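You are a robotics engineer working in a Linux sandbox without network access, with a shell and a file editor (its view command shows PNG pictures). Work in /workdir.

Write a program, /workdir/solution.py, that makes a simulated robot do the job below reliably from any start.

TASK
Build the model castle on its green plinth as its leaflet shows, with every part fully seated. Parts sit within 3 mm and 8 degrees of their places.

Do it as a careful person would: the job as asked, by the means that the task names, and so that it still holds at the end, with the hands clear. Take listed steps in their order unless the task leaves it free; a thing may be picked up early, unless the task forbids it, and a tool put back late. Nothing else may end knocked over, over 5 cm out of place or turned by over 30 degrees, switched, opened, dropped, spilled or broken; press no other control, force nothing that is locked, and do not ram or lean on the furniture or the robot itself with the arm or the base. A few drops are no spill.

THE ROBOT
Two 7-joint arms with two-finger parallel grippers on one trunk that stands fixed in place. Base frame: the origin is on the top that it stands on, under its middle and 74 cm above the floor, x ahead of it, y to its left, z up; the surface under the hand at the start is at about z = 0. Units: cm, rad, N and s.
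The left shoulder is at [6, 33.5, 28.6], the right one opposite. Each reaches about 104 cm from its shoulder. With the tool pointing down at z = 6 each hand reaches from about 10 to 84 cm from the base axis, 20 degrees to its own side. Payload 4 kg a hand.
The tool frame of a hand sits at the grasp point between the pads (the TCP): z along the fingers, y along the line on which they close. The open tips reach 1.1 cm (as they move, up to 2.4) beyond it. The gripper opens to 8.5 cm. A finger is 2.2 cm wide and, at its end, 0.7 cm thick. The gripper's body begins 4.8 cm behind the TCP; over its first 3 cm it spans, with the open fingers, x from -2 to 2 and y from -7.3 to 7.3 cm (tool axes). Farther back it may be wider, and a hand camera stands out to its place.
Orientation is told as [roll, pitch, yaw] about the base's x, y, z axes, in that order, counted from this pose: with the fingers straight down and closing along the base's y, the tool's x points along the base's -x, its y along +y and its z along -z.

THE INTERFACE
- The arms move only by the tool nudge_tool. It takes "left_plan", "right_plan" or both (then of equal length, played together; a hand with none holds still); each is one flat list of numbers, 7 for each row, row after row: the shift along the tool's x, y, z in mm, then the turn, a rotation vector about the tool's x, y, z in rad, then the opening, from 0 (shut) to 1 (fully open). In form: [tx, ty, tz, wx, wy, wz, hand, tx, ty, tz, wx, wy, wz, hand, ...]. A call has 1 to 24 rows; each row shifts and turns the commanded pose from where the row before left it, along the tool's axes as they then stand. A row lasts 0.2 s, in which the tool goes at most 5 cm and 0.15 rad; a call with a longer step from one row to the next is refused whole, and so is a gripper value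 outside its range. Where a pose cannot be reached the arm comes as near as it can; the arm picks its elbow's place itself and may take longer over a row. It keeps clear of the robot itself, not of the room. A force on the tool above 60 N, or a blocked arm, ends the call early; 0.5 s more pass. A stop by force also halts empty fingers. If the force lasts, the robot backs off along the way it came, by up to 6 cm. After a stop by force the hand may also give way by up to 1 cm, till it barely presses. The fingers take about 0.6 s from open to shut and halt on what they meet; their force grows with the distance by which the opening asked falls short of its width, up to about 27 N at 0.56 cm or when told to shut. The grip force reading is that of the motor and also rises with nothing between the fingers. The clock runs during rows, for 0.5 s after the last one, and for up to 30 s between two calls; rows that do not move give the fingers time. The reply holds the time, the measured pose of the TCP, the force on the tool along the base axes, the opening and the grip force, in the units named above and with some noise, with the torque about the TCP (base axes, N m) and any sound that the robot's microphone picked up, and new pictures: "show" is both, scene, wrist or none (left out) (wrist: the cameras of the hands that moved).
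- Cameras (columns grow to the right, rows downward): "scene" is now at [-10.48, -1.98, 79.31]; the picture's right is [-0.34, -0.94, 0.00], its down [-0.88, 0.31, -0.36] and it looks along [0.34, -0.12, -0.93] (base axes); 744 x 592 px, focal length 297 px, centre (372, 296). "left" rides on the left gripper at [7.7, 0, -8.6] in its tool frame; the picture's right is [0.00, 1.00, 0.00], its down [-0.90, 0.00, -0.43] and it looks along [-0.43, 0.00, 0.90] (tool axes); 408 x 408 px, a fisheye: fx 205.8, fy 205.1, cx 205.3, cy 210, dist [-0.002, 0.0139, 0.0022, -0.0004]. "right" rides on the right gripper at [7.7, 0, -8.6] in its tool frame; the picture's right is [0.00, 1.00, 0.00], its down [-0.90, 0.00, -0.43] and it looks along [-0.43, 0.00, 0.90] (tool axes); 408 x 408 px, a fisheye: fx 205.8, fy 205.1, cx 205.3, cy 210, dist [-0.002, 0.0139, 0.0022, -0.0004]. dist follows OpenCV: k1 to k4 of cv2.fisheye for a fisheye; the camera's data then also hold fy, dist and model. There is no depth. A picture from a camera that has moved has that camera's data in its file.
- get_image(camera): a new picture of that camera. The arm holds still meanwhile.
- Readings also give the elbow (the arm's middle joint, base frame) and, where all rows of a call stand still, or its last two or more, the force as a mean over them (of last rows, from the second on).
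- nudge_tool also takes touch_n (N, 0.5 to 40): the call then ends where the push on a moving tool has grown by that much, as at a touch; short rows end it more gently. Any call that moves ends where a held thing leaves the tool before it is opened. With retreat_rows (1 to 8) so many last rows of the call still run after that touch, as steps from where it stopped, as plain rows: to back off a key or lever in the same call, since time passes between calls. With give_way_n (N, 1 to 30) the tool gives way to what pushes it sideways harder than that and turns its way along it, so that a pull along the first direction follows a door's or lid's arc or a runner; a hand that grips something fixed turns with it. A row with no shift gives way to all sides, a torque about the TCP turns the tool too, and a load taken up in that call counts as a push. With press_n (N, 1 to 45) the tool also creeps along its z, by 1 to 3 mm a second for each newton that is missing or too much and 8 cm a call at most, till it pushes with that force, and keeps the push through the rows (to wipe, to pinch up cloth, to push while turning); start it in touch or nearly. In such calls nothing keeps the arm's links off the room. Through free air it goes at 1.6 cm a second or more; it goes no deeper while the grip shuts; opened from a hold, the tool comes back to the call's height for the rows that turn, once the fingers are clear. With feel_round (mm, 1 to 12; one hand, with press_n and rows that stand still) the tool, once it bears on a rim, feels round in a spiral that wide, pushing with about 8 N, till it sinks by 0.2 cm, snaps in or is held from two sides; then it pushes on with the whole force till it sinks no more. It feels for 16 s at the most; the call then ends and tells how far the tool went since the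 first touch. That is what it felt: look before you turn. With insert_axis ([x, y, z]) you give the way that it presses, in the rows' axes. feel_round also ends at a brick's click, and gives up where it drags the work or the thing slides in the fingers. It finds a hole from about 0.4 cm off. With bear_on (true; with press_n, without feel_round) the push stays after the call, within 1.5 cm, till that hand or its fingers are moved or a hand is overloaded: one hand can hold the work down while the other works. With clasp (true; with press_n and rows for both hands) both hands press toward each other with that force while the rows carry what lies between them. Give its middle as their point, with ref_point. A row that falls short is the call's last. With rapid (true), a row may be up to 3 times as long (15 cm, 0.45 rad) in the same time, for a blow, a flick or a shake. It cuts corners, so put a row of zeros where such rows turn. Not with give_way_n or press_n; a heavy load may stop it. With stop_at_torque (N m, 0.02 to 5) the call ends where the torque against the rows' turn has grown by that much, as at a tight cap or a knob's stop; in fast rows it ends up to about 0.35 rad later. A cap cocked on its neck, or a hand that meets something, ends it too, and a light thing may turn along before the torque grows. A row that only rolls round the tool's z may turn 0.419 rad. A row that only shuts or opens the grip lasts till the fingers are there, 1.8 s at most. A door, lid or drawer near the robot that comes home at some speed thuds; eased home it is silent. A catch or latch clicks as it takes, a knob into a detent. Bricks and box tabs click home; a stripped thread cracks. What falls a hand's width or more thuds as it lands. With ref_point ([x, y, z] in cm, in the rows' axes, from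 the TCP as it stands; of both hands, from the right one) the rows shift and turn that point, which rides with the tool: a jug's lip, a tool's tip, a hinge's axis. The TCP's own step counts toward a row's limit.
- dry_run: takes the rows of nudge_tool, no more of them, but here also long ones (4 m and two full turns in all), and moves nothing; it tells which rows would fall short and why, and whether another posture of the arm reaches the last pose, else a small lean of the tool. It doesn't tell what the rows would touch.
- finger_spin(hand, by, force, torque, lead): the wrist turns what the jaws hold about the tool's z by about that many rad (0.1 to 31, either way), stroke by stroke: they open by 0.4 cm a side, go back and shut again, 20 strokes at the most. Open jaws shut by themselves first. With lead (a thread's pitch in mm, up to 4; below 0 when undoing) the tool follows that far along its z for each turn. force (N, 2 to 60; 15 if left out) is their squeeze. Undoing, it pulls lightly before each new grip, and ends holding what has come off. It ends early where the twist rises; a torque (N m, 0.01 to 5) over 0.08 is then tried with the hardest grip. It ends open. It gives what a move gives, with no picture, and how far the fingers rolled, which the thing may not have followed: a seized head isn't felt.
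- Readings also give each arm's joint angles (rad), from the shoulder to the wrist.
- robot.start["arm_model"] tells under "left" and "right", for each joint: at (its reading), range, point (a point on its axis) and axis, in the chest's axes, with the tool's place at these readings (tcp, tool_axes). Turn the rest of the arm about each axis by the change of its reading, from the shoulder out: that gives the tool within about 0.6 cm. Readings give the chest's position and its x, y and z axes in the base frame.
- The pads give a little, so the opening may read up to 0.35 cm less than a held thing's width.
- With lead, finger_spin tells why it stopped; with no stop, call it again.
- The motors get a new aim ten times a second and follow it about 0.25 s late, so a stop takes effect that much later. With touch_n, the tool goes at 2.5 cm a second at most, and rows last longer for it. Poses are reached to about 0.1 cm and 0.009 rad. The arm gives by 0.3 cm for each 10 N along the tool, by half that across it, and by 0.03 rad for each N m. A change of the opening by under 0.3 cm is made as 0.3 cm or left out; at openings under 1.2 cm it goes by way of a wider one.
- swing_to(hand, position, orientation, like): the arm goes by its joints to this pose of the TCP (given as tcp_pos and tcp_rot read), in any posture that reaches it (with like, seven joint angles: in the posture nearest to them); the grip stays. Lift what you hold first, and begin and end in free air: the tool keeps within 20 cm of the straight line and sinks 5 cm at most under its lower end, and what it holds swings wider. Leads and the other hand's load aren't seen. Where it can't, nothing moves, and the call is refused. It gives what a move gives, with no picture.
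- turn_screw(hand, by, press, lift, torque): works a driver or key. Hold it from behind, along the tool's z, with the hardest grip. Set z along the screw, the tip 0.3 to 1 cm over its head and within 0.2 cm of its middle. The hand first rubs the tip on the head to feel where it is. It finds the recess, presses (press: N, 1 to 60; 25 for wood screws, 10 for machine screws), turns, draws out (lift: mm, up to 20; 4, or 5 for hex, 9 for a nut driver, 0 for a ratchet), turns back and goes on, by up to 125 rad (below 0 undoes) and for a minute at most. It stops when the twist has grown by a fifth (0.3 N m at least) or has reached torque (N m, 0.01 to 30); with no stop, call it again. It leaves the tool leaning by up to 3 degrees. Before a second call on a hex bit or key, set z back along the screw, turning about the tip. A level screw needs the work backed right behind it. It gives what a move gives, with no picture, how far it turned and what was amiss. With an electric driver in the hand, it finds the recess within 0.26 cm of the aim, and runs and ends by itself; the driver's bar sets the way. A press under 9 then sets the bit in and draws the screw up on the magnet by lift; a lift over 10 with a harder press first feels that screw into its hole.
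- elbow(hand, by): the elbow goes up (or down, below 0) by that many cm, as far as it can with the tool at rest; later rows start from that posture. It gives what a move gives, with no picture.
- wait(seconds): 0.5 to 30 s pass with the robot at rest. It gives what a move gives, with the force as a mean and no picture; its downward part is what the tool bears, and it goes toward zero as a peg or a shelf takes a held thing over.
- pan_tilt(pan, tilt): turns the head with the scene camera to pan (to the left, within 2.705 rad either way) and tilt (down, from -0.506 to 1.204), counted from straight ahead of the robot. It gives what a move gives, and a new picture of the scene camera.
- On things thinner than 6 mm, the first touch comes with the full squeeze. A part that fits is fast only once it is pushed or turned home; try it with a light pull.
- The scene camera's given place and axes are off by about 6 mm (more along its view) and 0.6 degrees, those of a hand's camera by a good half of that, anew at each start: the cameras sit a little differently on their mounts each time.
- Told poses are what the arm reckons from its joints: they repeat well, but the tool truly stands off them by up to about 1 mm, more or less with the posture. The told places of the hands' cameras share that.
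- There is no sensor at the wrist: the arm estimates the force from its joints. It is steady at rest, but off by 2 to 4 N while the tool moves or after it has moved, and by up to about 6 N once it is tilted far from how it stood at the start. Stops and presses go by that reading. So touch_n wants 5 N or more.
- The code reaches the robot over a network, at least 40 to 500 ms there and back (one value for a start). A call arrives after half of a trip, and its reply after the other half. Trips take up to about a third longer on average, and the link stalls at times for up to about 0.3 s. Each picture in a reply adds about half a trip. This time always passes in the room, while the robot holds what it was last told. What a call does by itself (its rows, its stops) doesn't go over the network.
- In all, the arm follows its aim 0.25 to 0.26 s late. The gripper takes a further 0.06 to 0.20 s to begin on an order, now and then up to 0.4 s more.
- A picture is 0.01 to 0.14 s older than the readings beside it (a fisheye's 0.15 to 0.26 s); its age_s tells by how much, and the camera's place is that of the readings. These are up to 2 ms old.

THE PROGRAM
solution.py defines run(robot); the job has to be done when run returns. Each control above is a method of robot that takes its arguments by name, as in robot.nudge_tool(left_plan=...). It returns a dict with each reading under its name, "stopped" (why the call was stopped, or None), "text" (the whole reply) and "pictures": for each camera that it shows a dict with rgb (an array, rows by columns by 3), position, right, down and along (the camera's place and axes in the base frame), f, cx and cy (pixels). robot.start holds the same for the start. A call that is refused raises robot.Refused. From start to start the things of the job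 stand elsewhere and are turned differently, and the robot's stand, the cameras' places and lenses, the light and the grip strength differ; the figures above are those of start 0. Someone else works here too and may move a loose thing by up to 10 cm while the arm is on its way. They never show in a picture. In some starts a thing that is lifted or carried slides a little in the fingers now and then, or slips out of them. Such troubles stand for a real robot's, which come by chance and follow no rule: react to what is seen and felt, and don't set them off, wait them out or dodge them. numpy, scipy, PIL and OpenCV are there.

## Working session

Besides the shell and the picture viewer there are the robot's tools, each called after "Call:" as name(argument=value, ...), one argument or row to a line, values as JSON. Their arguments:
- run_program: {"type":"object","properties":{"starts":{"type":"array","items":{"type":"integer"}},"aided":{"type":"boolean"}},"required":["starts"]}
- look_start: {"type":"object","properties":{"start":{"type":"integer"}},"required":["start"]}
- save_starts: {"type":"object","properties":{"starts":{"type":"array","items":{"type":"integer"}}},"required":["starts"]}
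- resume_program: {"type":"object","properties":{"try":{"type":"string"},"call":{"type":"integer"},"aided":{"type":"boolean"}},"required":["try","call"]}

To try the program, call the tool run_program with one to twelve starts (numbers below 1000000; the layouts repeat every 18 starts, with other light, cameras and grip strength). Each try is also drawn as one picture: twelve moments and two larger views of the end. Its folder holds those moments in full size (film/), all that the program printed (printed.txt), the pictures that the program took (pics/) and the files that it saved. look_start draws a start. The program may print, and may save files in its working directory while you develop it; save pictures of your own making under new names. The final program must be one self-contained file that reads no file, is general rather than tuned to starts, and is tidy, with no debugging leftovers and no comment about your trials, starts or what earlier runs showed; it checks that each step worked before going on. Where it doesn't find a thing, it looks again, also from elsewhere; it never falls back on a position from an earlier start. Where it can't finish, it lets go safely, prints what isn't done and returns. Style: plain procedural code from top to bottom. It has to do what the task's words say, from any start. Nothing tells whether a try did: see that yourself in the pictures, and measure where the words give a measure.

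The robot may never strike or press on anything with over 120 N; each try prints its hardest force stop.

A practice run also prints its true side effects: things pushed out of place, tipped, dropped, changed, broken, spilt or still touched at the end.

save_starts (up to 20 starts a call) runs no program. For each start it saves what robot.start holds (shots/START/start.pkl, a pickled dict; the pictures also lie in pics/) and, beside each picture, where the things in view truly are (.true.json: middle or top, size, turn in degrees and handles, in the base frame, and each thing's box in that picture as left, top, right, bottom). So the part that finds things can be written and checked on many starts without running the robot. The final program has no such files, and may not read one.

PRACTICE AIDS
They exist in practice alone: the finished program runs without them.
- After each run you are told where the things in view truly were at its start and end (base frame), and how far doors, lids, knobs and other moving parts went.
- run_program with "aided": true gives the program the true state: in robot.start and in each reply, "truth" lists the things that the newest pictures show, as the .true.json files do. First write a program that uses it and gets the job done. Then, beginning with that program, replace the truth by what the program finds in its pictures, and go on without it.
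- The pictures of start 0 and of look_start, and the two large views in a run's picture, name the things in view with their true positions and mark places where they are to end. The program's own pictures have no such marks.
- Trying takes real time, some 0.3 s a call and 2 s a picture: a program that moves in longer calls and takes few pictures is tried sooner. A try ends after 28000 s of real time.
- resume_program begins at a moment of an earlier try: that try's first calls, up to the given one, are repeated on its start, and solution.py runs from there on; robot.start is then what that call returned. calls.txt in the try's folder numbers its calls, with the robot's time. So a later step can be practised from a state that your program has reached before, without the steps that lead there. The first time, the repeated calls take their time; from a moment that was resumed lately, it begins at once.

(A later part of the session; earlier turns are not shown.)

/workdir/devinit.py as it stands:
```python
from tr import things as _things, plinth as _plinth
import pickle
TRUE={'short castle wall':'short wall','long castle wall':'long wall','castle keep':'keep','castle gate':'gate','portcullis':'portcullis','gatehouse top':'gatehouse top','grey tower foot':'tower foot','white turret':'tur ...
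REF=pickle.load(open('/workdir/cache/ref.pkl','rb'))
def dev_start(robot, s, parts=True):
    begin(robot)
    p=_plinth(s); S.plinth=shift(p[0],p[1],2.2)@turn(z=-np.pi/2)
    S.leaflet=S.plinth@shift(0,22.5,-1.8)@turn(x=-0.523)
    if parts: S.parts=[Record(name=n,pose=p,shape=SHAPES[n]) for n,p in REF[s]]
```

```bash
cd /workdir; cat devrun.py; cat t7.py; cat ed.py
```

```text
"""dev harness: from devrun import run"""
import sys,os,time,pickle,traceback; sys.path.insert(0,'/workdir')
os.environ.setdefault('OMP_NUM_THREADS','1'); os.environ.setdefault('OPENBLAS_NUM_THREADS','1')
import build as _build, dev
import numpy as np
OPT=dict(cached=True,steps=None,overlay=True)
_f=None; _t0=time.time(); _n=[0]
def _fmt(a):
    if isinstance(a,(float,np.floating)): return '%.2f'%a
    if isinstance(a,np.ndarray) and a.ndim==1: return '['+' '.join(('%.2f' if abs(a).max()>0.06 else '%.3f')%x for x in a)+']'
    if isinstance(a,(list,tuple)): return '('+' '.join(_fmt(x) for x in a)+')'
    return str(a)
def dbg(*a,show=None):
    global _f
    if _f is None: _f=open('dbg.txt','w')
    tag=''
    if show is not None and OPT['overlay']:
        os.makedirs('ov',exist_ok=True); _n[0]+=1; v,things=show; tag=' <ov%d>'%_n[0]
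        pickle.dump(({k:x for k,x in vars(v).items() if k!='smooth'},[(next((n for n,q in SHAPES.items() if q is sh),'plinth'),p) for sh,p in things],dict(S.mount),S.plinth,dict(S.wood),
            [(p.name,p.pose) for p in S.parts],S.robot.truth,{h:(tool(h),opening(h)) for h in HANDS}),open('ov/%d.pkl'%_n[0],'wb'))
    _f.write('%4d %4.0f | '%(S.robot.n,time.time()-_t0)+' '.join(_fmt(x) for x in a)[:400]+tag+'\n'); _f.flush()
_build.load(globals())
exec(open('/workdir/devinit.py').read())
def truth_of(part,pose):
    c=apply(pose,part.shape.middle)
    T=[t for t in S.robot.truth if TRUE.get(t['name'])==part.name]
    return min(T,key=lambda t:norm(t['centre']-c)) if T else None
def truth_error(part,pose=None,step=None):
    pose=seat_of(step) if step is not None else part.pose if pose is None else pose
    t=truth_of(part,pose)
    if t is None: return 'T?'
    e=apply(pose,part.shape.middle)-t['centre']
    yaw=np.degrees(np.arctan2(pose[1,0],pose[0,0])); tilt=np.degrees(np.arccos(np.clip(pose[2,2],-1,1)))
    return 'T%s yaw%+.0f tilt %.0f/%s'%('['+' '.join('%.2f'%x for x in e)+']',wrap(yaw-t['yaw'],360/min(part.shape.turns,4)) if part.shape.turns<5 else 0,tilt,t['tilt'])
_real_run,_survey,_find_parts=run,survey,find_parts
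def _load(s):
    V,st=pickle.load(open('/workdir/cache/survey%d.pkl'%(s%18),'rb'))
    for k in ('plinth','mount','wood','leaflet'): setattr(S,k,st[k])
    for v in V: v.smooth=cv2.GaussianBlur(np.float32(v.rgb),(0,0),.6)
    S.leaflet=find_leaflet(V)
    return V
def survey():
    s=START
    if OPT['cached'] and 36<=s<54 and os.path.exists('/workdir/cache/survey%d.pkl'%(s%18)):
        V=_load(s); park('left'); park('right'); return V
    V=_survey()
    if 36<=s<54:
        W=[Record(**{k:x for k,x in vars(v).items() if k!='smooth'}) for v in V]
        pickle.dump((W,{k:getattr(S,k) for k in ('plinth','mount','wood','leaflet')}),open('/workdir/cache/survey%d.pkl'%(s%18),'wb'))
    return V
def run(robot):
    global START
    START=int(os.getcwd().split('start')[-1])
    try: _real_run(dev.Log(robot))
    except Exception:
        dbg('CRASH',traceback.format_exc()[-380:]); print(traceback.format_exc()[-250:]); dump_state('crash.pkl')
    print('built',len(S.built),'calls',S.robot.n,'real',round(time.time()-_t0))
def dump_state(name):
    def strip(p): return {k:x for k,x in vars(p).items() if k not in('shape','views')}
    idx=lambda q: next((i for i,p in enumerate(S.parts) if p is q),None)
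    st={k:x for k,x in vars(S).items() if k not in('robot','parts','holders','held','built','reading')}
    pickle.dump((st,{k:x for k,x in S.reading.items() if k!='pictures'},[strip(p) for p in S.parts],[(next(n for n,q in HOLDERS.items() if q is h.shape),h.pose) for h in S.holders],
        {h:idx(p) for h,p in S.held.items()},{k:idx(p) for k,p in S.built.items()}),open(name,'wb'))
def load_state(name):
    st,S.reading,parts,holders,held,built=pickle.load(open(name,'rb')); vars(S).update(st)
    S.parts=[Record(shape=SHAPES[p['name']],views=[],**p) for p in parts]; S.holders=[Record(shape=HOLDERS[n],pose=p) for n,p in holders]
    S.held={h:None if i is None else S.parts[i] for h,i in held.items()}; S.built={k:S.parts[i] for k,i in built.items()}
def _trouble_init(self,*a):
    Exception.__init__(self,*a)
    if isinstance(getattr(S,'robot',None),dev.Log): dbg('TROUBLE',*a); dump_state('state%d.pkl'%S.robot.n)
Trouble.__init__=_trouble_init
def prepare():
    c='/workdir/cache/grips.pkl'; import hashlib,inspect as I
    key=hashlib.md5((open('/workdir/src/10_shapes.py').read()+open('/workdir/src/60_planning.py').read().split('def symmetries')[0]+open('/workdir/src/40_arm.py').read().split('def tip_reach')[1].split('def box_points')[0]).encode()).hexdigest()
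    try: k,G=pickle.load(open(c,'rb')); assert k==key
    except Exception:
        G={n:_grips(sh) for n,sh in SHAPES.items()}; pickle.dump((key,G),open(c+str(os.getpid()),'wb')); os.replace(c+str(os.getpid()),c)
    for n,sh in SHAPES.items(): sh.grips=G[n]
_grips=grips
def grips(shape):
    if not hasattr(shape,'grips'): prepare()
    return shape.grips
from rv import *
np.set_printoptions(precision=2,suppress=True,linewidth=200)
D.dbg=lambda *a,**k:None
prepare(); load_state('runs/021_start46/state802.pkl'); S.dead_ends=[]
part=[p for p in S.parts if p.name=='flag'][0]
print(len(part.shape.grips),hovering(part.shape,part.pose))
works,ways=ways_on(part,14); n=0
for g in part.shape.grips:
    pose=part.pose@g.pose
    if slant(pose)<.3:
        gg=ground_gap(hand_boxes(g.width,g.width+.7),pose)
        if gg>-.35 and n<12: n+=1; print('c%.2f sl%.2f gg%.2f'%(g.cost,slant(pose),gg),g.pose[:3,3],[works[h](pose,g.width,g.width+.7,.15) for h in HANDS],[[f(h,g) is not None for a,f in ways[3:]] for h in HANDS])
print([(round(g.cost,2),round(apply(g.pose,(0,0,tip_reach(.5)))[2],1),round(g.pose[0,3],1)) for g in part.shape.grips if slant(g.pose)<.1][:14])
def sub(p,*pairs):
    import glob
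    p=glob.glob('/workdir/src/%s*'%p)[0] if p.isdigit() else p
    s=open(p).read()
    for a,b in pairs:
        assert s.count(a)==1,(p,a,s.count(a))
        s=s.replace(a,b)
    open(p,'w').write(s)
def between(p,a,b,new):
    import glob
    p=glob.glob('/workdir/src/%s*'%p)[0]
    s=open(p).read(); i=s.index(a); j=s.index(b,i+1) if b else len(s)
    open(p,'w').write(s[:i]+new+s[j:])
```

```bash
cd /workdir; cat src/50_looking.py; sed -n 1,195p src/20_edges.py; grep -n "^def " src/30_finding.py; cat dev.py | head -60
```

```text
# ---------------------------------------------------------------- looking

CLEAR_VIEW = 0.23  # from the tool's z to the middle of what a hand's camera sees beside the fingers
FIXED_BOXES = np.array([[(2, 10), (29, 37), (0, 33)], [(2, 10), (-37, -29), (0, 33)],
                        [(-12, 8.5), (-2.6, 2.6), (5, 10.5)], [(-4, 4), (-4, 4), (0, 5)]])


def arm_blockers(hand, own_camera):
    """An arm as boxes that block a camera's view."""
    boxes = hand_boxes(opening(hand))
    points = arm_pose(hand, joints_of(hand))[1]
    ends = [points[1], points[3], points[5], apply(tool(hand), [0, 0, -19])]
    links = [(np.array([[(-4.5, 4.5), (-4.5, 4.5), (-4, norm(b - a) + 4)]]), shift(*a) @ turn(*swing(UP, unit(b - a))))
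             for a, b in zip(ends, ends[1:])]
    return [(boxes[:-2], tool(hand)), links[0]] if own_camera else [(boxes, tool(hand)), *links]


def photograph(camera):
    """A new view, which knows what of the robot stood in its way."""
    view = make_view(S.robot.get_image(camera=camera)["pictures"][camera], camera)
    view.blockers = [(FIXED_BOXES, np.eye(4))] + [b for hand in HANDS for b in arm_blockers(hand, hand == camera)]
    return view


def overview(pans):
    """Views of the head camera."""
    views = []
    for pan in pans:
        order("pan_tilt", pan=pan, tilt=1.2)
        views.append(photograph("scene"))
    return views


def look_from(hand, eye, target, rolls=np.arange(12) * np.pi / 6):
    """Takes a hand's camera to eye, turned to target; gives its view, or None if it can't get there."""
    raise_elbow(hand)
    aim = turn(*swing(-UP, unit(target - eye)))
    goals = [aim @ pointing_down((0, 0, 0), roll) @ turn(y=CLEAR_VIEW) for roll in rolls]
    goals = [shift(*eye - apply(goal, S.camera_place[hand])) @ goal for goal in goals]
    points, boxes = obstacles(hand), hand_boxes(opening(hand))
    tree = cKDTree(points)
    for goal in sorted(goals, key=lambda goal: norm(rotvec(inv(S.command[hand]) @ goal))):
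        if min(box_gap(boxes, goal, points), ground_gap(boxes, goal)) > 2.9 and reach(hand, goal, tree):
            path = find_route(hand, goal)
            if path and play(hand, path):
                return photograph(hand)
    return None


def find_plinth(views):
    """The plinth's rough pose: where its outline best fits the green in the views; None if nowhere."""
    spots = np.stack(np.meshgrid(np.arange(0, 70, 0.4), np.arange(-55, 55, 0.4), PLINTH_TOP, indexing="ij"), -1)
    flat = spots.reshape(-1, 3)
    seen = np.array([unblocked(view, flat) for view in views])
    green = np.array([tints(sample(view.smooth, project(view, flat)))[:, 1] > 0.25 for view in views])
    votes = (((green - 0.5) * seen).sum(0) / (seen.sum(0) + 0.1)).reshape(spots.shape[:2])
    around = np.stack(np.meshgrid(*[np.arange(-42, 43) * 0.4] * 2, 0, indexing="ij"), -1)[:, :, 0]
    best = Record(score=0.3, pose=None)
    for yaw in np.arange(-0.6, 0.61, 0.03) - np.pi / 2:
        beyond = (abs(apply(turn(z=-yaw), around)[..., :2]) - PLINTH.bounds[:2, 1]).max(-1)
        pattern = np.where(beyond < 0, 1.0, np.where(beyond < 2, -1.0, 0.0))
        scores = cv2.filter2D(votes, -1, pattern).ravel() * 2 / abs(pattern).sum()
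        if scores.max() > best.score:
            best = Record(score=scores.max(), pose=shift(*flat[scores.argmax()]) @ turn(z=yaw))
    return best.pose


def find_leaflet(views):
    """The leaflet's pose; it leans on its stand somewhere behind the board."""
    spread, from_head = (2, 2, 0.003, 0.0003, 0.0003, 0.05), [view for view in views if view.camera == "scene"]
    leaning = S.plinth @ shift(z=LEAFLET_FOOT - PLINTH_TOP) @ turn(x=-LEAFLET_LEAN)
    starts = [shift(*S.plinth[:3, :2] @ (u, v)) @ leaning for u in np.arange(-9, 10, 3) for v in (20, 23, 26)]
    rough = max((fit_pose(LEAFLET, start, from_head, spread, (10, 10, 6, 4)) for start in starts), key=lambda fit: fit.support)
    fits = [fit_pose(LEAFLET, shift(x) @ rough.pose, views, spread, (8, 5, 4, 3, 2)) for x in (-1.5, -0.7, 0, 0.7)]
    return max(fits, key=lambda fit: fit.support).pose


def on_table(u, v, z):
    """A point given along the plinth's right and back, and over the table."""
    return apply(S.plinth, (u, v, z - PLINTH_TOP))


def view_plinth(hand):
    """Views of the plinth from three sides."""
    views = [look_from(hand, on_table(7 * np.sin(roll), -6 * np.cos(roll), 23), S.plinth[:3, 3], (roll,))
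             for roll in SIDE[hand] * np.array([0.3, 1.7, 3.1])]
    return [view for view in views if view]


def view_table(offset=0.0, height=26.0):
    """Views from a grid over the table, each from the hand that can get there."""
    across, back = np.arange(-49, 50, 14) + offset, np.arange(-24, 25, 12) + offset / 2
    spots = [on_table(u, v, 0) for k, u in enumerate(across) for v in back[::1 if k % 2 else -1]]
    views = []
    for hand, reach_over, slant in (("left", 0, 0), ("right", 30, 0), ("right", 0, 1), ("left", 30, 0), ("left", 0, 1)):
        park(OTHER[hand])
        for spot in [p for p in spots if SIDE[hand] * p[1] > -reach_over]:
            away = spot - (6, SIDE[hand] * 33, 0)
            if slant and norm(away) > 25:
                continue
            eye = spot + UP * height + slant * 14 * unit(away + (8, 0, 0))
            view = look_from(hand, eye, spot)
            if view:
                views.append(view)
                spots = [p for p in spots if p is not spot]
    return views
# ---------------------------------------------------------------- fitting shapes to pictures

def make_view(picture, camera):
    """A picture with its camera's told pose."""
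    told = frame(picture["right"], picture["down"], picture["along"], picture["position"])
    told[:3, :3] = Rotation.from_matrix(told[:3, :3]).as_matrix()
    return Record(rgb=np.asarray(picture["rgb"]), told=told, camera=camera, dist=picture.get("dist"),
                  focal=np.array([picture["f"], picture.get("fy", picture["f"])]),
                  centre=np.array([picture["cx"], picture["cy"]]), blockers=[],
                  smooth=cv2.GaussianBlur(np.asarray(picture["rgb"], np.float32), (0, 0), 0.6))


def camera_pose(view):
    return view.told @ S.mount[view.camera]


def project(view, points):
    local = apply(inv(camera_pose(view)), points)
    if view.dist is None:
        return local[..., :2] / np.maximum(local[..., 2:], 1e-3) * view.focal + view.centre
    off = np.hypot(local[..., 0], local[..., 1]) + 1e-9
    angle = np.arctan2(off, local[..., 2])
    bent = angle * np.polyval([*view.dist[::-1], 1], np.minimum(angle, 1.6) ** 2)
    return local[..., :2] * (bent / off)[..., None] * view.focal + view.centre


def sample(image, pixels):
    """The image's values at pixels, which may lie between its own."""
    flat = pixels.reshape(-1, 2).astype(np.float32)
    rows = np.resize(flat, (len(flat) // 1024 + 1, 1024, 2))
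    values = cv2.remap(image, rows, None, cv2.INTER_LINEAR, borderMode=cv2.BORDER_REPLICATE)
    return values.reshape(-1, *image.shape[2:])[:len(flat)].reshape(pixels.shape[:-1] + image.shape[2:])


def in_picture(view, pixels, margin=4):
    size = np.array(view.rgb.shape[1::-1])
    within = ((pixels > margin) & (pixels < size - margin)).all(-1)
    return within if view.dist is None else within & (norm(pixels - view.centre) < 226 - margin)


def crossing(box, points, eye):
    """Where the lines from points to the eye enter and leave a box, as shares of their length."""
    way = eye - points
    reach = (box.T[:, None] - points) / np.where(abs(way) < 1e-9, 1e-9, way)
    return np.maximum(reach.min(0).max(-1), 0), np.minimum(reach.max(0).min(-1), 1)


def behind(shape, points, eye):
    """Which points (in the shape's frame) the shape hides from the eye."""
    enter, leave = crossing(shape.bounds, points, eye)
    hidden = enter < leave
    if hidden.any():
        start, way = points[hidden], eye - points[hidden]
        count = int(((leave - enter)[hidden] * norm(way)).max() / 0.15) + 2
        shares = np.linspace(enter[hidden], leave[hidden], count)[..., None]
        cells = ((start + way * shares - shape.bounds[:, 0]) / VOXEL + 1).astype(int)
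        cells = np.clip(cells, 0, np.array(shape.voxels.shape) - 1)
        hidden[hidden] = shape.voxels[cells[..., 0], cells[..., 1], cells[..., 2]].any(0)
    return hidden


def outline(shape, eye):
    """The edges and round sides that an eye (in the shape's frame) sees: points and directions."""
    points, along, out = shape.edges
    if len(shape.sides):
        z, radius, slope = np.tile(shape.sides, (2, 1)).T
        cosine = (radius + slope * (eye[2] - z)) / (np.hypot(*eye[:2]) + 1e-9)
        angle = np.arctan2(eye[1], eye[0]) + np.arccos(np.clip(cosine, -1, 1)) * np.repeat([1, -1], len(z) // 2)
        radial = np.c_[np.cos(angle), np.sin(angle), 0 * angle]
        rim = abs(cosine) < 1
        points = np.vstack([points, (radial * radius[:, None] + UP * z[:, None])[rim]])
        along = np.vstack([along, unit(radial * slope[:, None] + UP)[rim]])
        out = np.vstack([out, unit(radial - UP * slope[:, None])[rim]])
    seen = ~behind(shape, points + 0.11 * out, eye)
    return points[seen], along[seen], out[seen]


def unblocked(view, points, others=()):
    """Which points the view shows, in spite of the hands and of other things (shape, pose)."""
    eye = camera_pose(view)[:3, 3]
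    clear = in_picture(view, project(view, points))
    for boxes, pose in view.blockers:
        local, local_eye = apply(inv(pose), points), apply(inv(pose), eye)
        for box in boxes:
            enter, leave = crossing(box, local, local_eye)
            clear &= enter >= leave
    for shape, pose in others:
        clear[clear] = ~behind(shape, apply(inv(pose), points[clear]), apply(inv(pose), eye))
    return clear


def seen_edges(view, shape, pose, others=()):
    points, along, out = outline(shape, apply(inv(pose), camera_pose(view)[:3, 3]))
    clear = unblocked(view, apply(pose, points + 0.11 * out), others)
    return points[clear], along[clear], out[clear]


def match_edges(view, pose, edges, reach):
    """Looks across each edge for the picture's nearest strong edge, up to reach pixels away.

    Gives the points, how each moves across its edge in the picture when it moves in space
    (pixels per cm), the offset of what was found (pixels) and the weight of that find.
    """
    points = apply(pose, edges[0])
    pixels = project(view, points)
    rates = np.stack([project(view, points + axis) - pixels for axis in np.eye(3) * 0.01], 1) * 100
    along = np.einsum("ni,nij->nj", edges[1] @ pose[:3, :3].T, rates)
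    length, along = norm(along), unit(along)
    across = along[:, ::-1] * (1, -1)
    offsets = np.arange(-reach - 1, reach + 1.1, 0.5)
    spots = pixels[:, None] + across[:, None] * offsets[:, None]
    profile = sum(sample(view.smooth, spots + along[:, None] * k) for k in (-1, 0, 1)) / 3
    slope = norm(profile[:, 2:] - profile[:, :-2]) / (norm(profile[:, 1:-1]) + 90)
    left, middle, right = slope[:, :-2], slope[:, 1:-1], slope[:, 2:]
    places = offsets[2:-2] + 0.25 * (right - left) / np.maximum(2 * middle - left - right, 1e-6)
    merit = ((middle > left) & (middle >= right)) * middle / (middle + 0.03) / (1 + (offsets[2:-2] / reach * 1.5) ** 2)
    best = np.arange(len(points)), merit.argmax(1)
    weight = (merit[best] > 0) * middle[best] ** 2 / (middle[best] ** 2 + 0.02 ** 2) * np.minimum(length / 8, 1)
    return points, np.einsum("nij,nj->ni", rates, across), np.where(weight > 0, places[best], 0), weight


def twist_rows(points, rates, origin):
    return np.hstack([rates, np.cross(points - origin, rates)])


def robust(offsets, scale):
    return 1 / (1 + (offsets / scale) ** 2) ** 2


def solve(rows, offsets, weights, spread, pull, scale):
    """A robust least-squares step; spread and pull are the prior's widths and where its middle lies."""
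    step = np.zeros(rows.shape[1])
    for k in range(4):
        weighted = rows.T * weights * robust(offsets - rows @ step, scale * (1 if k else 2))
        stiffness = weighted @ rows + np.diag(np.asarray(spread) ** -2.0)
        step = np.linalg.solve(stiffness, weighted @ offsets + pull * np.asarray(spread) ** -2.0)
    return step, stiffness


def fit_pose(shape, pose, views, spread, reaches, others=(), prior=None, axes=np.eye(3)):
    """Fits a shape's pose to the edges in views.

    spread is how far it may shift and turn from the prior along the axes (columns). The result's
    support is the share of its edges that the pictures confirm.
    """
    prior = pose if prior is None else prior
    both = np.kron(np.eye(2), axes)
    support, stiffness, edges = 0.0, np.eye(6), None
    for k, reach in enumerate(reaches):
        if k % 2 == 0:
            edges = [seen_edges(view, shape, pose, others) for view in views]
        found = [match_edges(view, pose, e, reach) for view, e in zip(views, edges) if len(e[0])]
        if not found:
            break
        points, rates, offsets, weights = (np.concatenate(a) for a in zip(*found))
        middle = apply(pose, shape.middle)
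        rows = twist_rows(points, rates, middle) @ both
        pull = np.r_[apply(prior, shape.middle) - middle, rotvec(prior @ inv(pose))] @ both
        step, stiffness = solve(rows, offsets, weights, spread, pull, max(reach / 3, 0.7))
        support = (weights * robust(offsets - rows @ step, 1.2)).sum() / (len(weights) + 10)
        step = both @ step
        pose = shift(*middle + step[:3]) @ turn(*step[3:]) @ shift(*-middle) @ pose
    return Record(pose=pose, support=support, error=np.sqrt(np.diag(np.linalg.inv(stiffness))))


def calibrate(views, reaches=(9, 9, 5, 5, 3, 2, 2)):
    """Finds the plinth's exact pose and how each camera really sits on its mount."""
    cameras = list(S.mount)
    spread = np.r_[3, 3, 0.03, 0.001, 0.001, 0.1, np.tile([0.3, 0.3, 0.5, 0.008, 0.008, 0.008], len(cameras)),
                   np.tile([0.04] * 3 + [0.001] * 3, len(views))]
    for reach in reaches:
        rows, offsets, weights = [], [], []
        for k, view in enumerate(views):
            points, along, out = seen_edges(view, PLINTH, S.plinth)
            top = abs(points[:, 2]) < 0.01
            if top.sum() < 30:
                continue
            points, rates, offset, weight = match_edges(view, S.plinth, (points[top], along[top]), reach)
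            camera = camera_pose(view)
            by_camera = -twist_rows(apply(inv(camera), points), rates @ camera[:3, :3], 0)
            row = np.zeros((len(points), 1 + len(cameras) + len(views), 6))
            row[:, 0] = twist_rows(points, rates, S.plinth[:3, 3])
            row[:, 1 + cameras.index(view.camera)] = row[:, 1 + len(cameras) + k] = by_camera
            rows.append(row.reshape(len(points), -1)), offsets.append(offset), weights.append(weight)
        pull = np.zeros((1 + len(cameras) + len(views), 6))
        pull[0, 2:5] = PLINTH_TOP - S.plinth[2, 3], *swing(S.plinth[:3, 2], UP)[:2]
        pull[1:1 + len(cameras)] = [-np.r_[S.mount[c][:3, 3], rotvec(S.mount[c])] for c in cameras]
        rows, offsets, weights = np.vstack(rows), np.concatenate(offsets), np.concatenate(weights)
        step = solve(rows, offsets, weights, spread, pull.ravel(), max(reach / 3, 0.7))[0]
        support = np.average(robust(offsets - rows @ step, 1.2), weights=weights)
        step = step.reshape(-1, 6)
        S.plinth = shift(*step[0, :3]) @ turned(S.plinth, step[0, 3:])
        for camera, change in zip(cameras, step[1:]):
            S.mount[camera] = S.mount[camera] @ shift(*change[:3]) @ turn(*change[3:])
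    return support
24:def tints(rgb):
29:def measure_wood(views):
39:def likeness(view, rgb):
47:def top_view(view, corner, size):
61:def evidence(views, corner, size):
74:def resting(shape, rest, yaw):
80:def faces_up(shape, pose):
89:def templates(shape):
113:def open_ground(spots):
120:def footings(spots):
133:def evidence_table(views, corner, size):
154:def candidates(name, lookup, spots, count):
178:def nearest_views(views, point, count):
184:def centre(part):
188:def hovering(shape, pose):
194:def settled(shape, pose):
206:def distance(shape, pose, other):
212:def oddness(shape, pose):
217:def best_fit(part, starts, views, others=()):
226:def coloured(shape, pose, views, others=()):
233:def by_pennant(part, pose, views):
244:def rate(part, views, others=()):
249:def examine(part, views):
256:def covers(part, points, margin):
261:def choose(pool, wanted):
277:def polish(part, views, others=()):
294:def find_parts(wanted, views, corner, size, known=()):
"""Logging proxy for the robot (development only)."""
import pickle, os, time
class Log:
    def __init__(s, robot, verbose=False):
        s._r=robot; s.start=robot.start; s.Refused=robot.Refused; s.log=[]; s.verbose=verbose
        s._f=open('log.pkl','wb'); s.n=0; s.truth=robot.start.get('truth',[]); s.time=0
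        pickle.dump(('start',{},{k:v for k,v in robot.start.items() if k!='pictures'}),s._f)
    def __getattr__(s,name):
        f=getattr(s._r,name)
        def call(**kw):
            s.n+=1
            try: r=f(**kw)
            except s.Refused as e:
                pickle.dump((name,kw,{'refused':str(e)}),s._f); s._f.flush(); print('  [%d] REFUSED'%s.n,name,str(e)[:300]); raise
            pickle.dump((name,kw,{k:v for k,v in r.items() if k!='pictures'}),s._f); s._f.flush()
            if r.get('truth'): s.truth=r['truth']
            s.time=r.get('time',s.time)
            return r
        return call
def read(run):
    out=[]
    with open(run+'/log.pkl','rb') as f:
        while True:
            try: out.append(pickle.load(f))
            except EOFError: return out
```

```bash
cd /workdir; sed -n 178,312p src/30_finding.py; cat t3.py; cat plantest.py | head -40
```

```text
def nearest_views(views, point, count):
    """The views that show a point best."""
    clear = [v for v in views if unblocked(v, point + np.array([2 * UP, -2 * UP])).all()]
    return sorted(clear, key=lambda view: norm(camera_pose(view)[:3, 3] - point))[:count]


def centre(part):
    return apply(part.pose, part.shape.middle)


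def hovering(shape, pose):
    """How far a shape is above the table or the board; below 0 in it."""
    points = apply(pose, shape.skin)
    return (points[:, 2] - ground(points)).min()


def settled(shape, pose):
    """The pose near this one in which a shape rests on the table, the board or both."""
    for _ in range(2):
        points = apply(pose, shape.skin)
        pivot, gaps = np.array([*apply(pose, shape.middle)[:2], points[:, 2].max()]), points[:, 2] - ground(points)
        x, y = (points - pivot)[gaps < gaps.min() + 1.2, :2].T
        lift, *lean = linprog([1, 0, 0], -np.c_[np.ones(len(x)), y, -x], gaps[gaps < gaps.min() + 1.2],
                              bounds=[(None, None), (-0.25, 0.25), (-0.25, 0.25)]).x
        pose = shift(*pivot + lift * UP) @ turn(*lean) @ shift(*-pivot) @ pose
    return pose


def distance(shape, pose, other):
    """How far apart two poses of a shape are, at the most."""
    points = shape.skin[::10]
    return norm(apply(pose, points) - apply(other, points)).max()


def oddness(shape, pose):
    """How much speaks against a pose: not touching the ground, or not being upright."""
    return 0.3 * max(abs(hovering(shape, pose)) - 0.25, 0) + 0.03 * (pose[2, 2] < 0.7)


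def best_fit(part, starts, views, others=()):
    """Fits a part from several poses, as they are and as they would settle, and keeps the best."""
    at_rest = [settled(part.shape, start) for start in starts]
    starts = at_rest + [a for a, b in zip(starts, at_rest) if norm(a[:3, 2] - b[:3, 2]) > 0.08]
    fits = [fit_pose(part.shape, start, views, (0.4, 0.4, 0.15, 0.06, 0.06, 0.2), (5, 4, 3, 2), others) for start in starts]
    best = max(fits, key=lambda fit: fit.support + 0.3 * coloured(part.shape, fit.pose, views, others) - oddness(part.shape, fit.pose))
    part.pose, part.support = best.pose, best.support


def coloured(shape, pose, views, others=()):
    """The share of a shape's picture in the views that has its colour."""
    points = apply(pose, shape.middle + (shape.skin[::5] - shape.middle) * 0.9)
    shares = [likeness(view, sample(view.smooth, project(view, points)))[unblocked(view, points, others)] for view in views]
    return (np.vstack([np.zeros((1, len(LOOKS))), *shares]) @ LOOKS[PART_COLOURS.index(shape.colour)]).mean()


def by_pennant(part, pose, views):
    """A flag's pose, turned on its pole to where the views show most red; the pennant is too thin for edges."""
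    if part.name != "flag":
        return pose
    pennant = part.shape.skin[part.shape.skin[:, 0] > 0.9] * (1, 0, 1)
    poses = [pose @ turn(z=angle) for angle in np.arange(-0.4, 0.41, 0.01)]
    points = np.array([apply(pose, pennant) for pose in poses])
    red = sum(likeness(view, sample(view.smooth, project(view, points)))[..., PART_COLOURS.index("red")] for view in views)
    return poses[ndimage.gaussian_filter1d(red.mean(1), 2).argmax()]


def rate(part, views, others=()):
    """Rates a fitted part by its edges, its colour and its footing."""
    part.rating = part.support + 0.3 * coloured(part.shape, part.pose, views, others) - oddness(part.shape, part.pose)


def examine(part, views):
    views = nearest_views(views, centre(part), 7)
    best_fit(part, [part.pose], views)
    rate(part, views)
    return part


def covers(part, points, margin):
    """Which points lie over or under a part, or within a margin of that."""
    return cKDTree(apply(part.pose, part.shape.skin)[:, :2]).query(points[:, :2])[0] < margin


def choose(pool, wanted):
    """The best rated candidates that don't overlap, as many of each name as are wanted at most."""
    rows = [[c.name == name for c in pool] for name in wanted]
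    limits = list(wanted.values())
    for k, a in enumerate(pool):
        for b in pool[:k]:
            if norm(centre(a) - centre(b)) < 15 and max(covers(p, apply(q.pose, q.shape.skin[::7]), 0.25).mean()
                                                        for p, q in ((a, b), (b, a))) > 0.25:
                rows.append([c is a or c is b for c in pool])
                limits.append(1)
    gains = [(c.rating - 0.3) * len(c.shape.skin) ** 0.2 for c in pool]
    best = milp(-np.array(gains), constraints=LinearConstraint(np.array(rows, float), ub=limits),
                integrality=1, bounds=(0, 1)).x
    return [c for c, chosen in zip(pool, best) if chosen > 0.5]


def polish(part, views, others=()):
    """Tries the part turned over, and a little shifted and turned, and keeps what the views support best."""
    views, middle = nearest_views(views, centre(part), 7), centre(part)
    about = shift(*part.shape.middle)
    starts = [part.pose @ about @ flip @ inv(about) for flip in (UPRIGHT, ON_HEAD, turn(y=np.pi))]
    if part.shape.turns == 1:
        starts = [start @ turn(z=k * np.pi / 4) for start in starts[:2] for k in range(8)]
    best_fit(part, starts, views, others)
    if part.support < 0.42:
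        nudges = np.vstack([np.zeros(3), np.random.default_rng(0).normal(size=(8, 3)) * (0.3, 0.3, 0.1)])
        best_fit(part, [shift(*middle + (x, y, 0)) @ turn(z=yaw) @ shift(*-middle) @ part.pose for x, y, yaw in nudges],
                 views, others)
    if views:
        part.pose = by_pennant(part, part.pose, views)
    rate(part, views, others)


def find_parts(wanted, views, corner, size, known=()):
    """The parts in a stretch of the table, apart from the known ones; wanted tells how many of each name."""
    lookup, spots = evidence_table(views, corner, size)
    for part in known:
        spots = spots[~covers(part, spots, 0.8)]
    pool, chosen = [], []
    for _ in range(2):
        for name, count in wanted.items():
            free = spots
            for part in chosen:
                if part.rating > GOOD_RATING:
                    free = free[~covers(part, free, 1.0)]
            if sum(part.name == name and part.rating > GOOD_RATING for part in chosen) < count:
                pool += [examine(c, views) for c in candidates(name, lookup, free, 4 + 3 * count)]
        pool = [c for c in pool if c.rating > 0.3]
        chosen = choose(pool, wanted) if pool else []
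    for part in chosen:
        polish(part, views)
    return chosen
from devrun import *
import devrun as D, sys
exec(open('fake.py').read().replace('globals().update','D.__dict__.update'))
D.dbg=lambda *a,**k:None
D.photograph=lambda c: Record(camera=c)
for s in map(int,sys.argv[1:]):
    r=FakeRobot(s); D.dev_start(r,s); out=[]; t=time.time()
    try:
        n=0
        for h in HANDS: park(OTHER[h]); n+=len(view_plinth(h))
        n2=len(view_table()); out+=[n,n2]
        for p in S.parts[::2]:
            for h in HANDS: out.append(len(views_round(h,centre(p))))
        for h in HANDS: park(h)
    except Trouble as e: out.append(str(e))
    print(s,S.plinth[:2,3].round(),out,joints_of('left').round(1)[[0,2]],joints_of('right').round(1)[[0,2]],r.rows,getattr(r,'swings',0),getattr(r,'elbows',0),round(time.time()-t),flush=True)
from devrun import *
import devrun as D
exec(open('fake.py').read().replace('globals().update','D.__dict__.update'))
D.dbg=lambda *a,**k:None
prepare()
def setup(s):
    R=FakeRobot(s); D.dev_start(R,s)
    if os.path.exists('cache/found%d.pkl'%s) and os.path.exists('cache/survey%d.pkl'%s):
        D._load(s); S.parts=[Record(name=n,shape=SHAPES[n],pose=p) for n,p in pickle.load(open('cache/found%d.pkl'%s,'rb'))]
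    S.holders=[Record(shape=HOLDERS[p.name],pose=None,part=p) for p in S.parts if p.name in HOLDERS]
    for p in S.parts:
        q=settled(p.shape,p.pose)
        if distance(p.shape,q,p.pose)<.4: p.pose=q
        note_holder(p)
if __name__=='__main__':
  for s in map(int,sys.argv[1:]):
    setup(s); out=[]
    for step,(name,*_) in enumerate(STEPS):
        part=[p for p in loose_parts() if p.name==name][0]; t=time.time()
        P=plan_pick(part,step); t=time.time()-t
        if P is None: out.append('%s NONE %.0fs'%(name,t))
        elif P.action!='place' or t>4 or P.cost>.85: out.append('%s %s %s w%.1f sl%.1f/%.1f c%.1f m%.2f %.0fs'%(name,P.hand[0],P.action,P.width,slant(part.pose@P.pose),slant(P.pose),P.cost,P.margin,t))
        part.pose=seat_of(step); S.built[step]=part
    print(s,'; '.join(out),flush=True)
```

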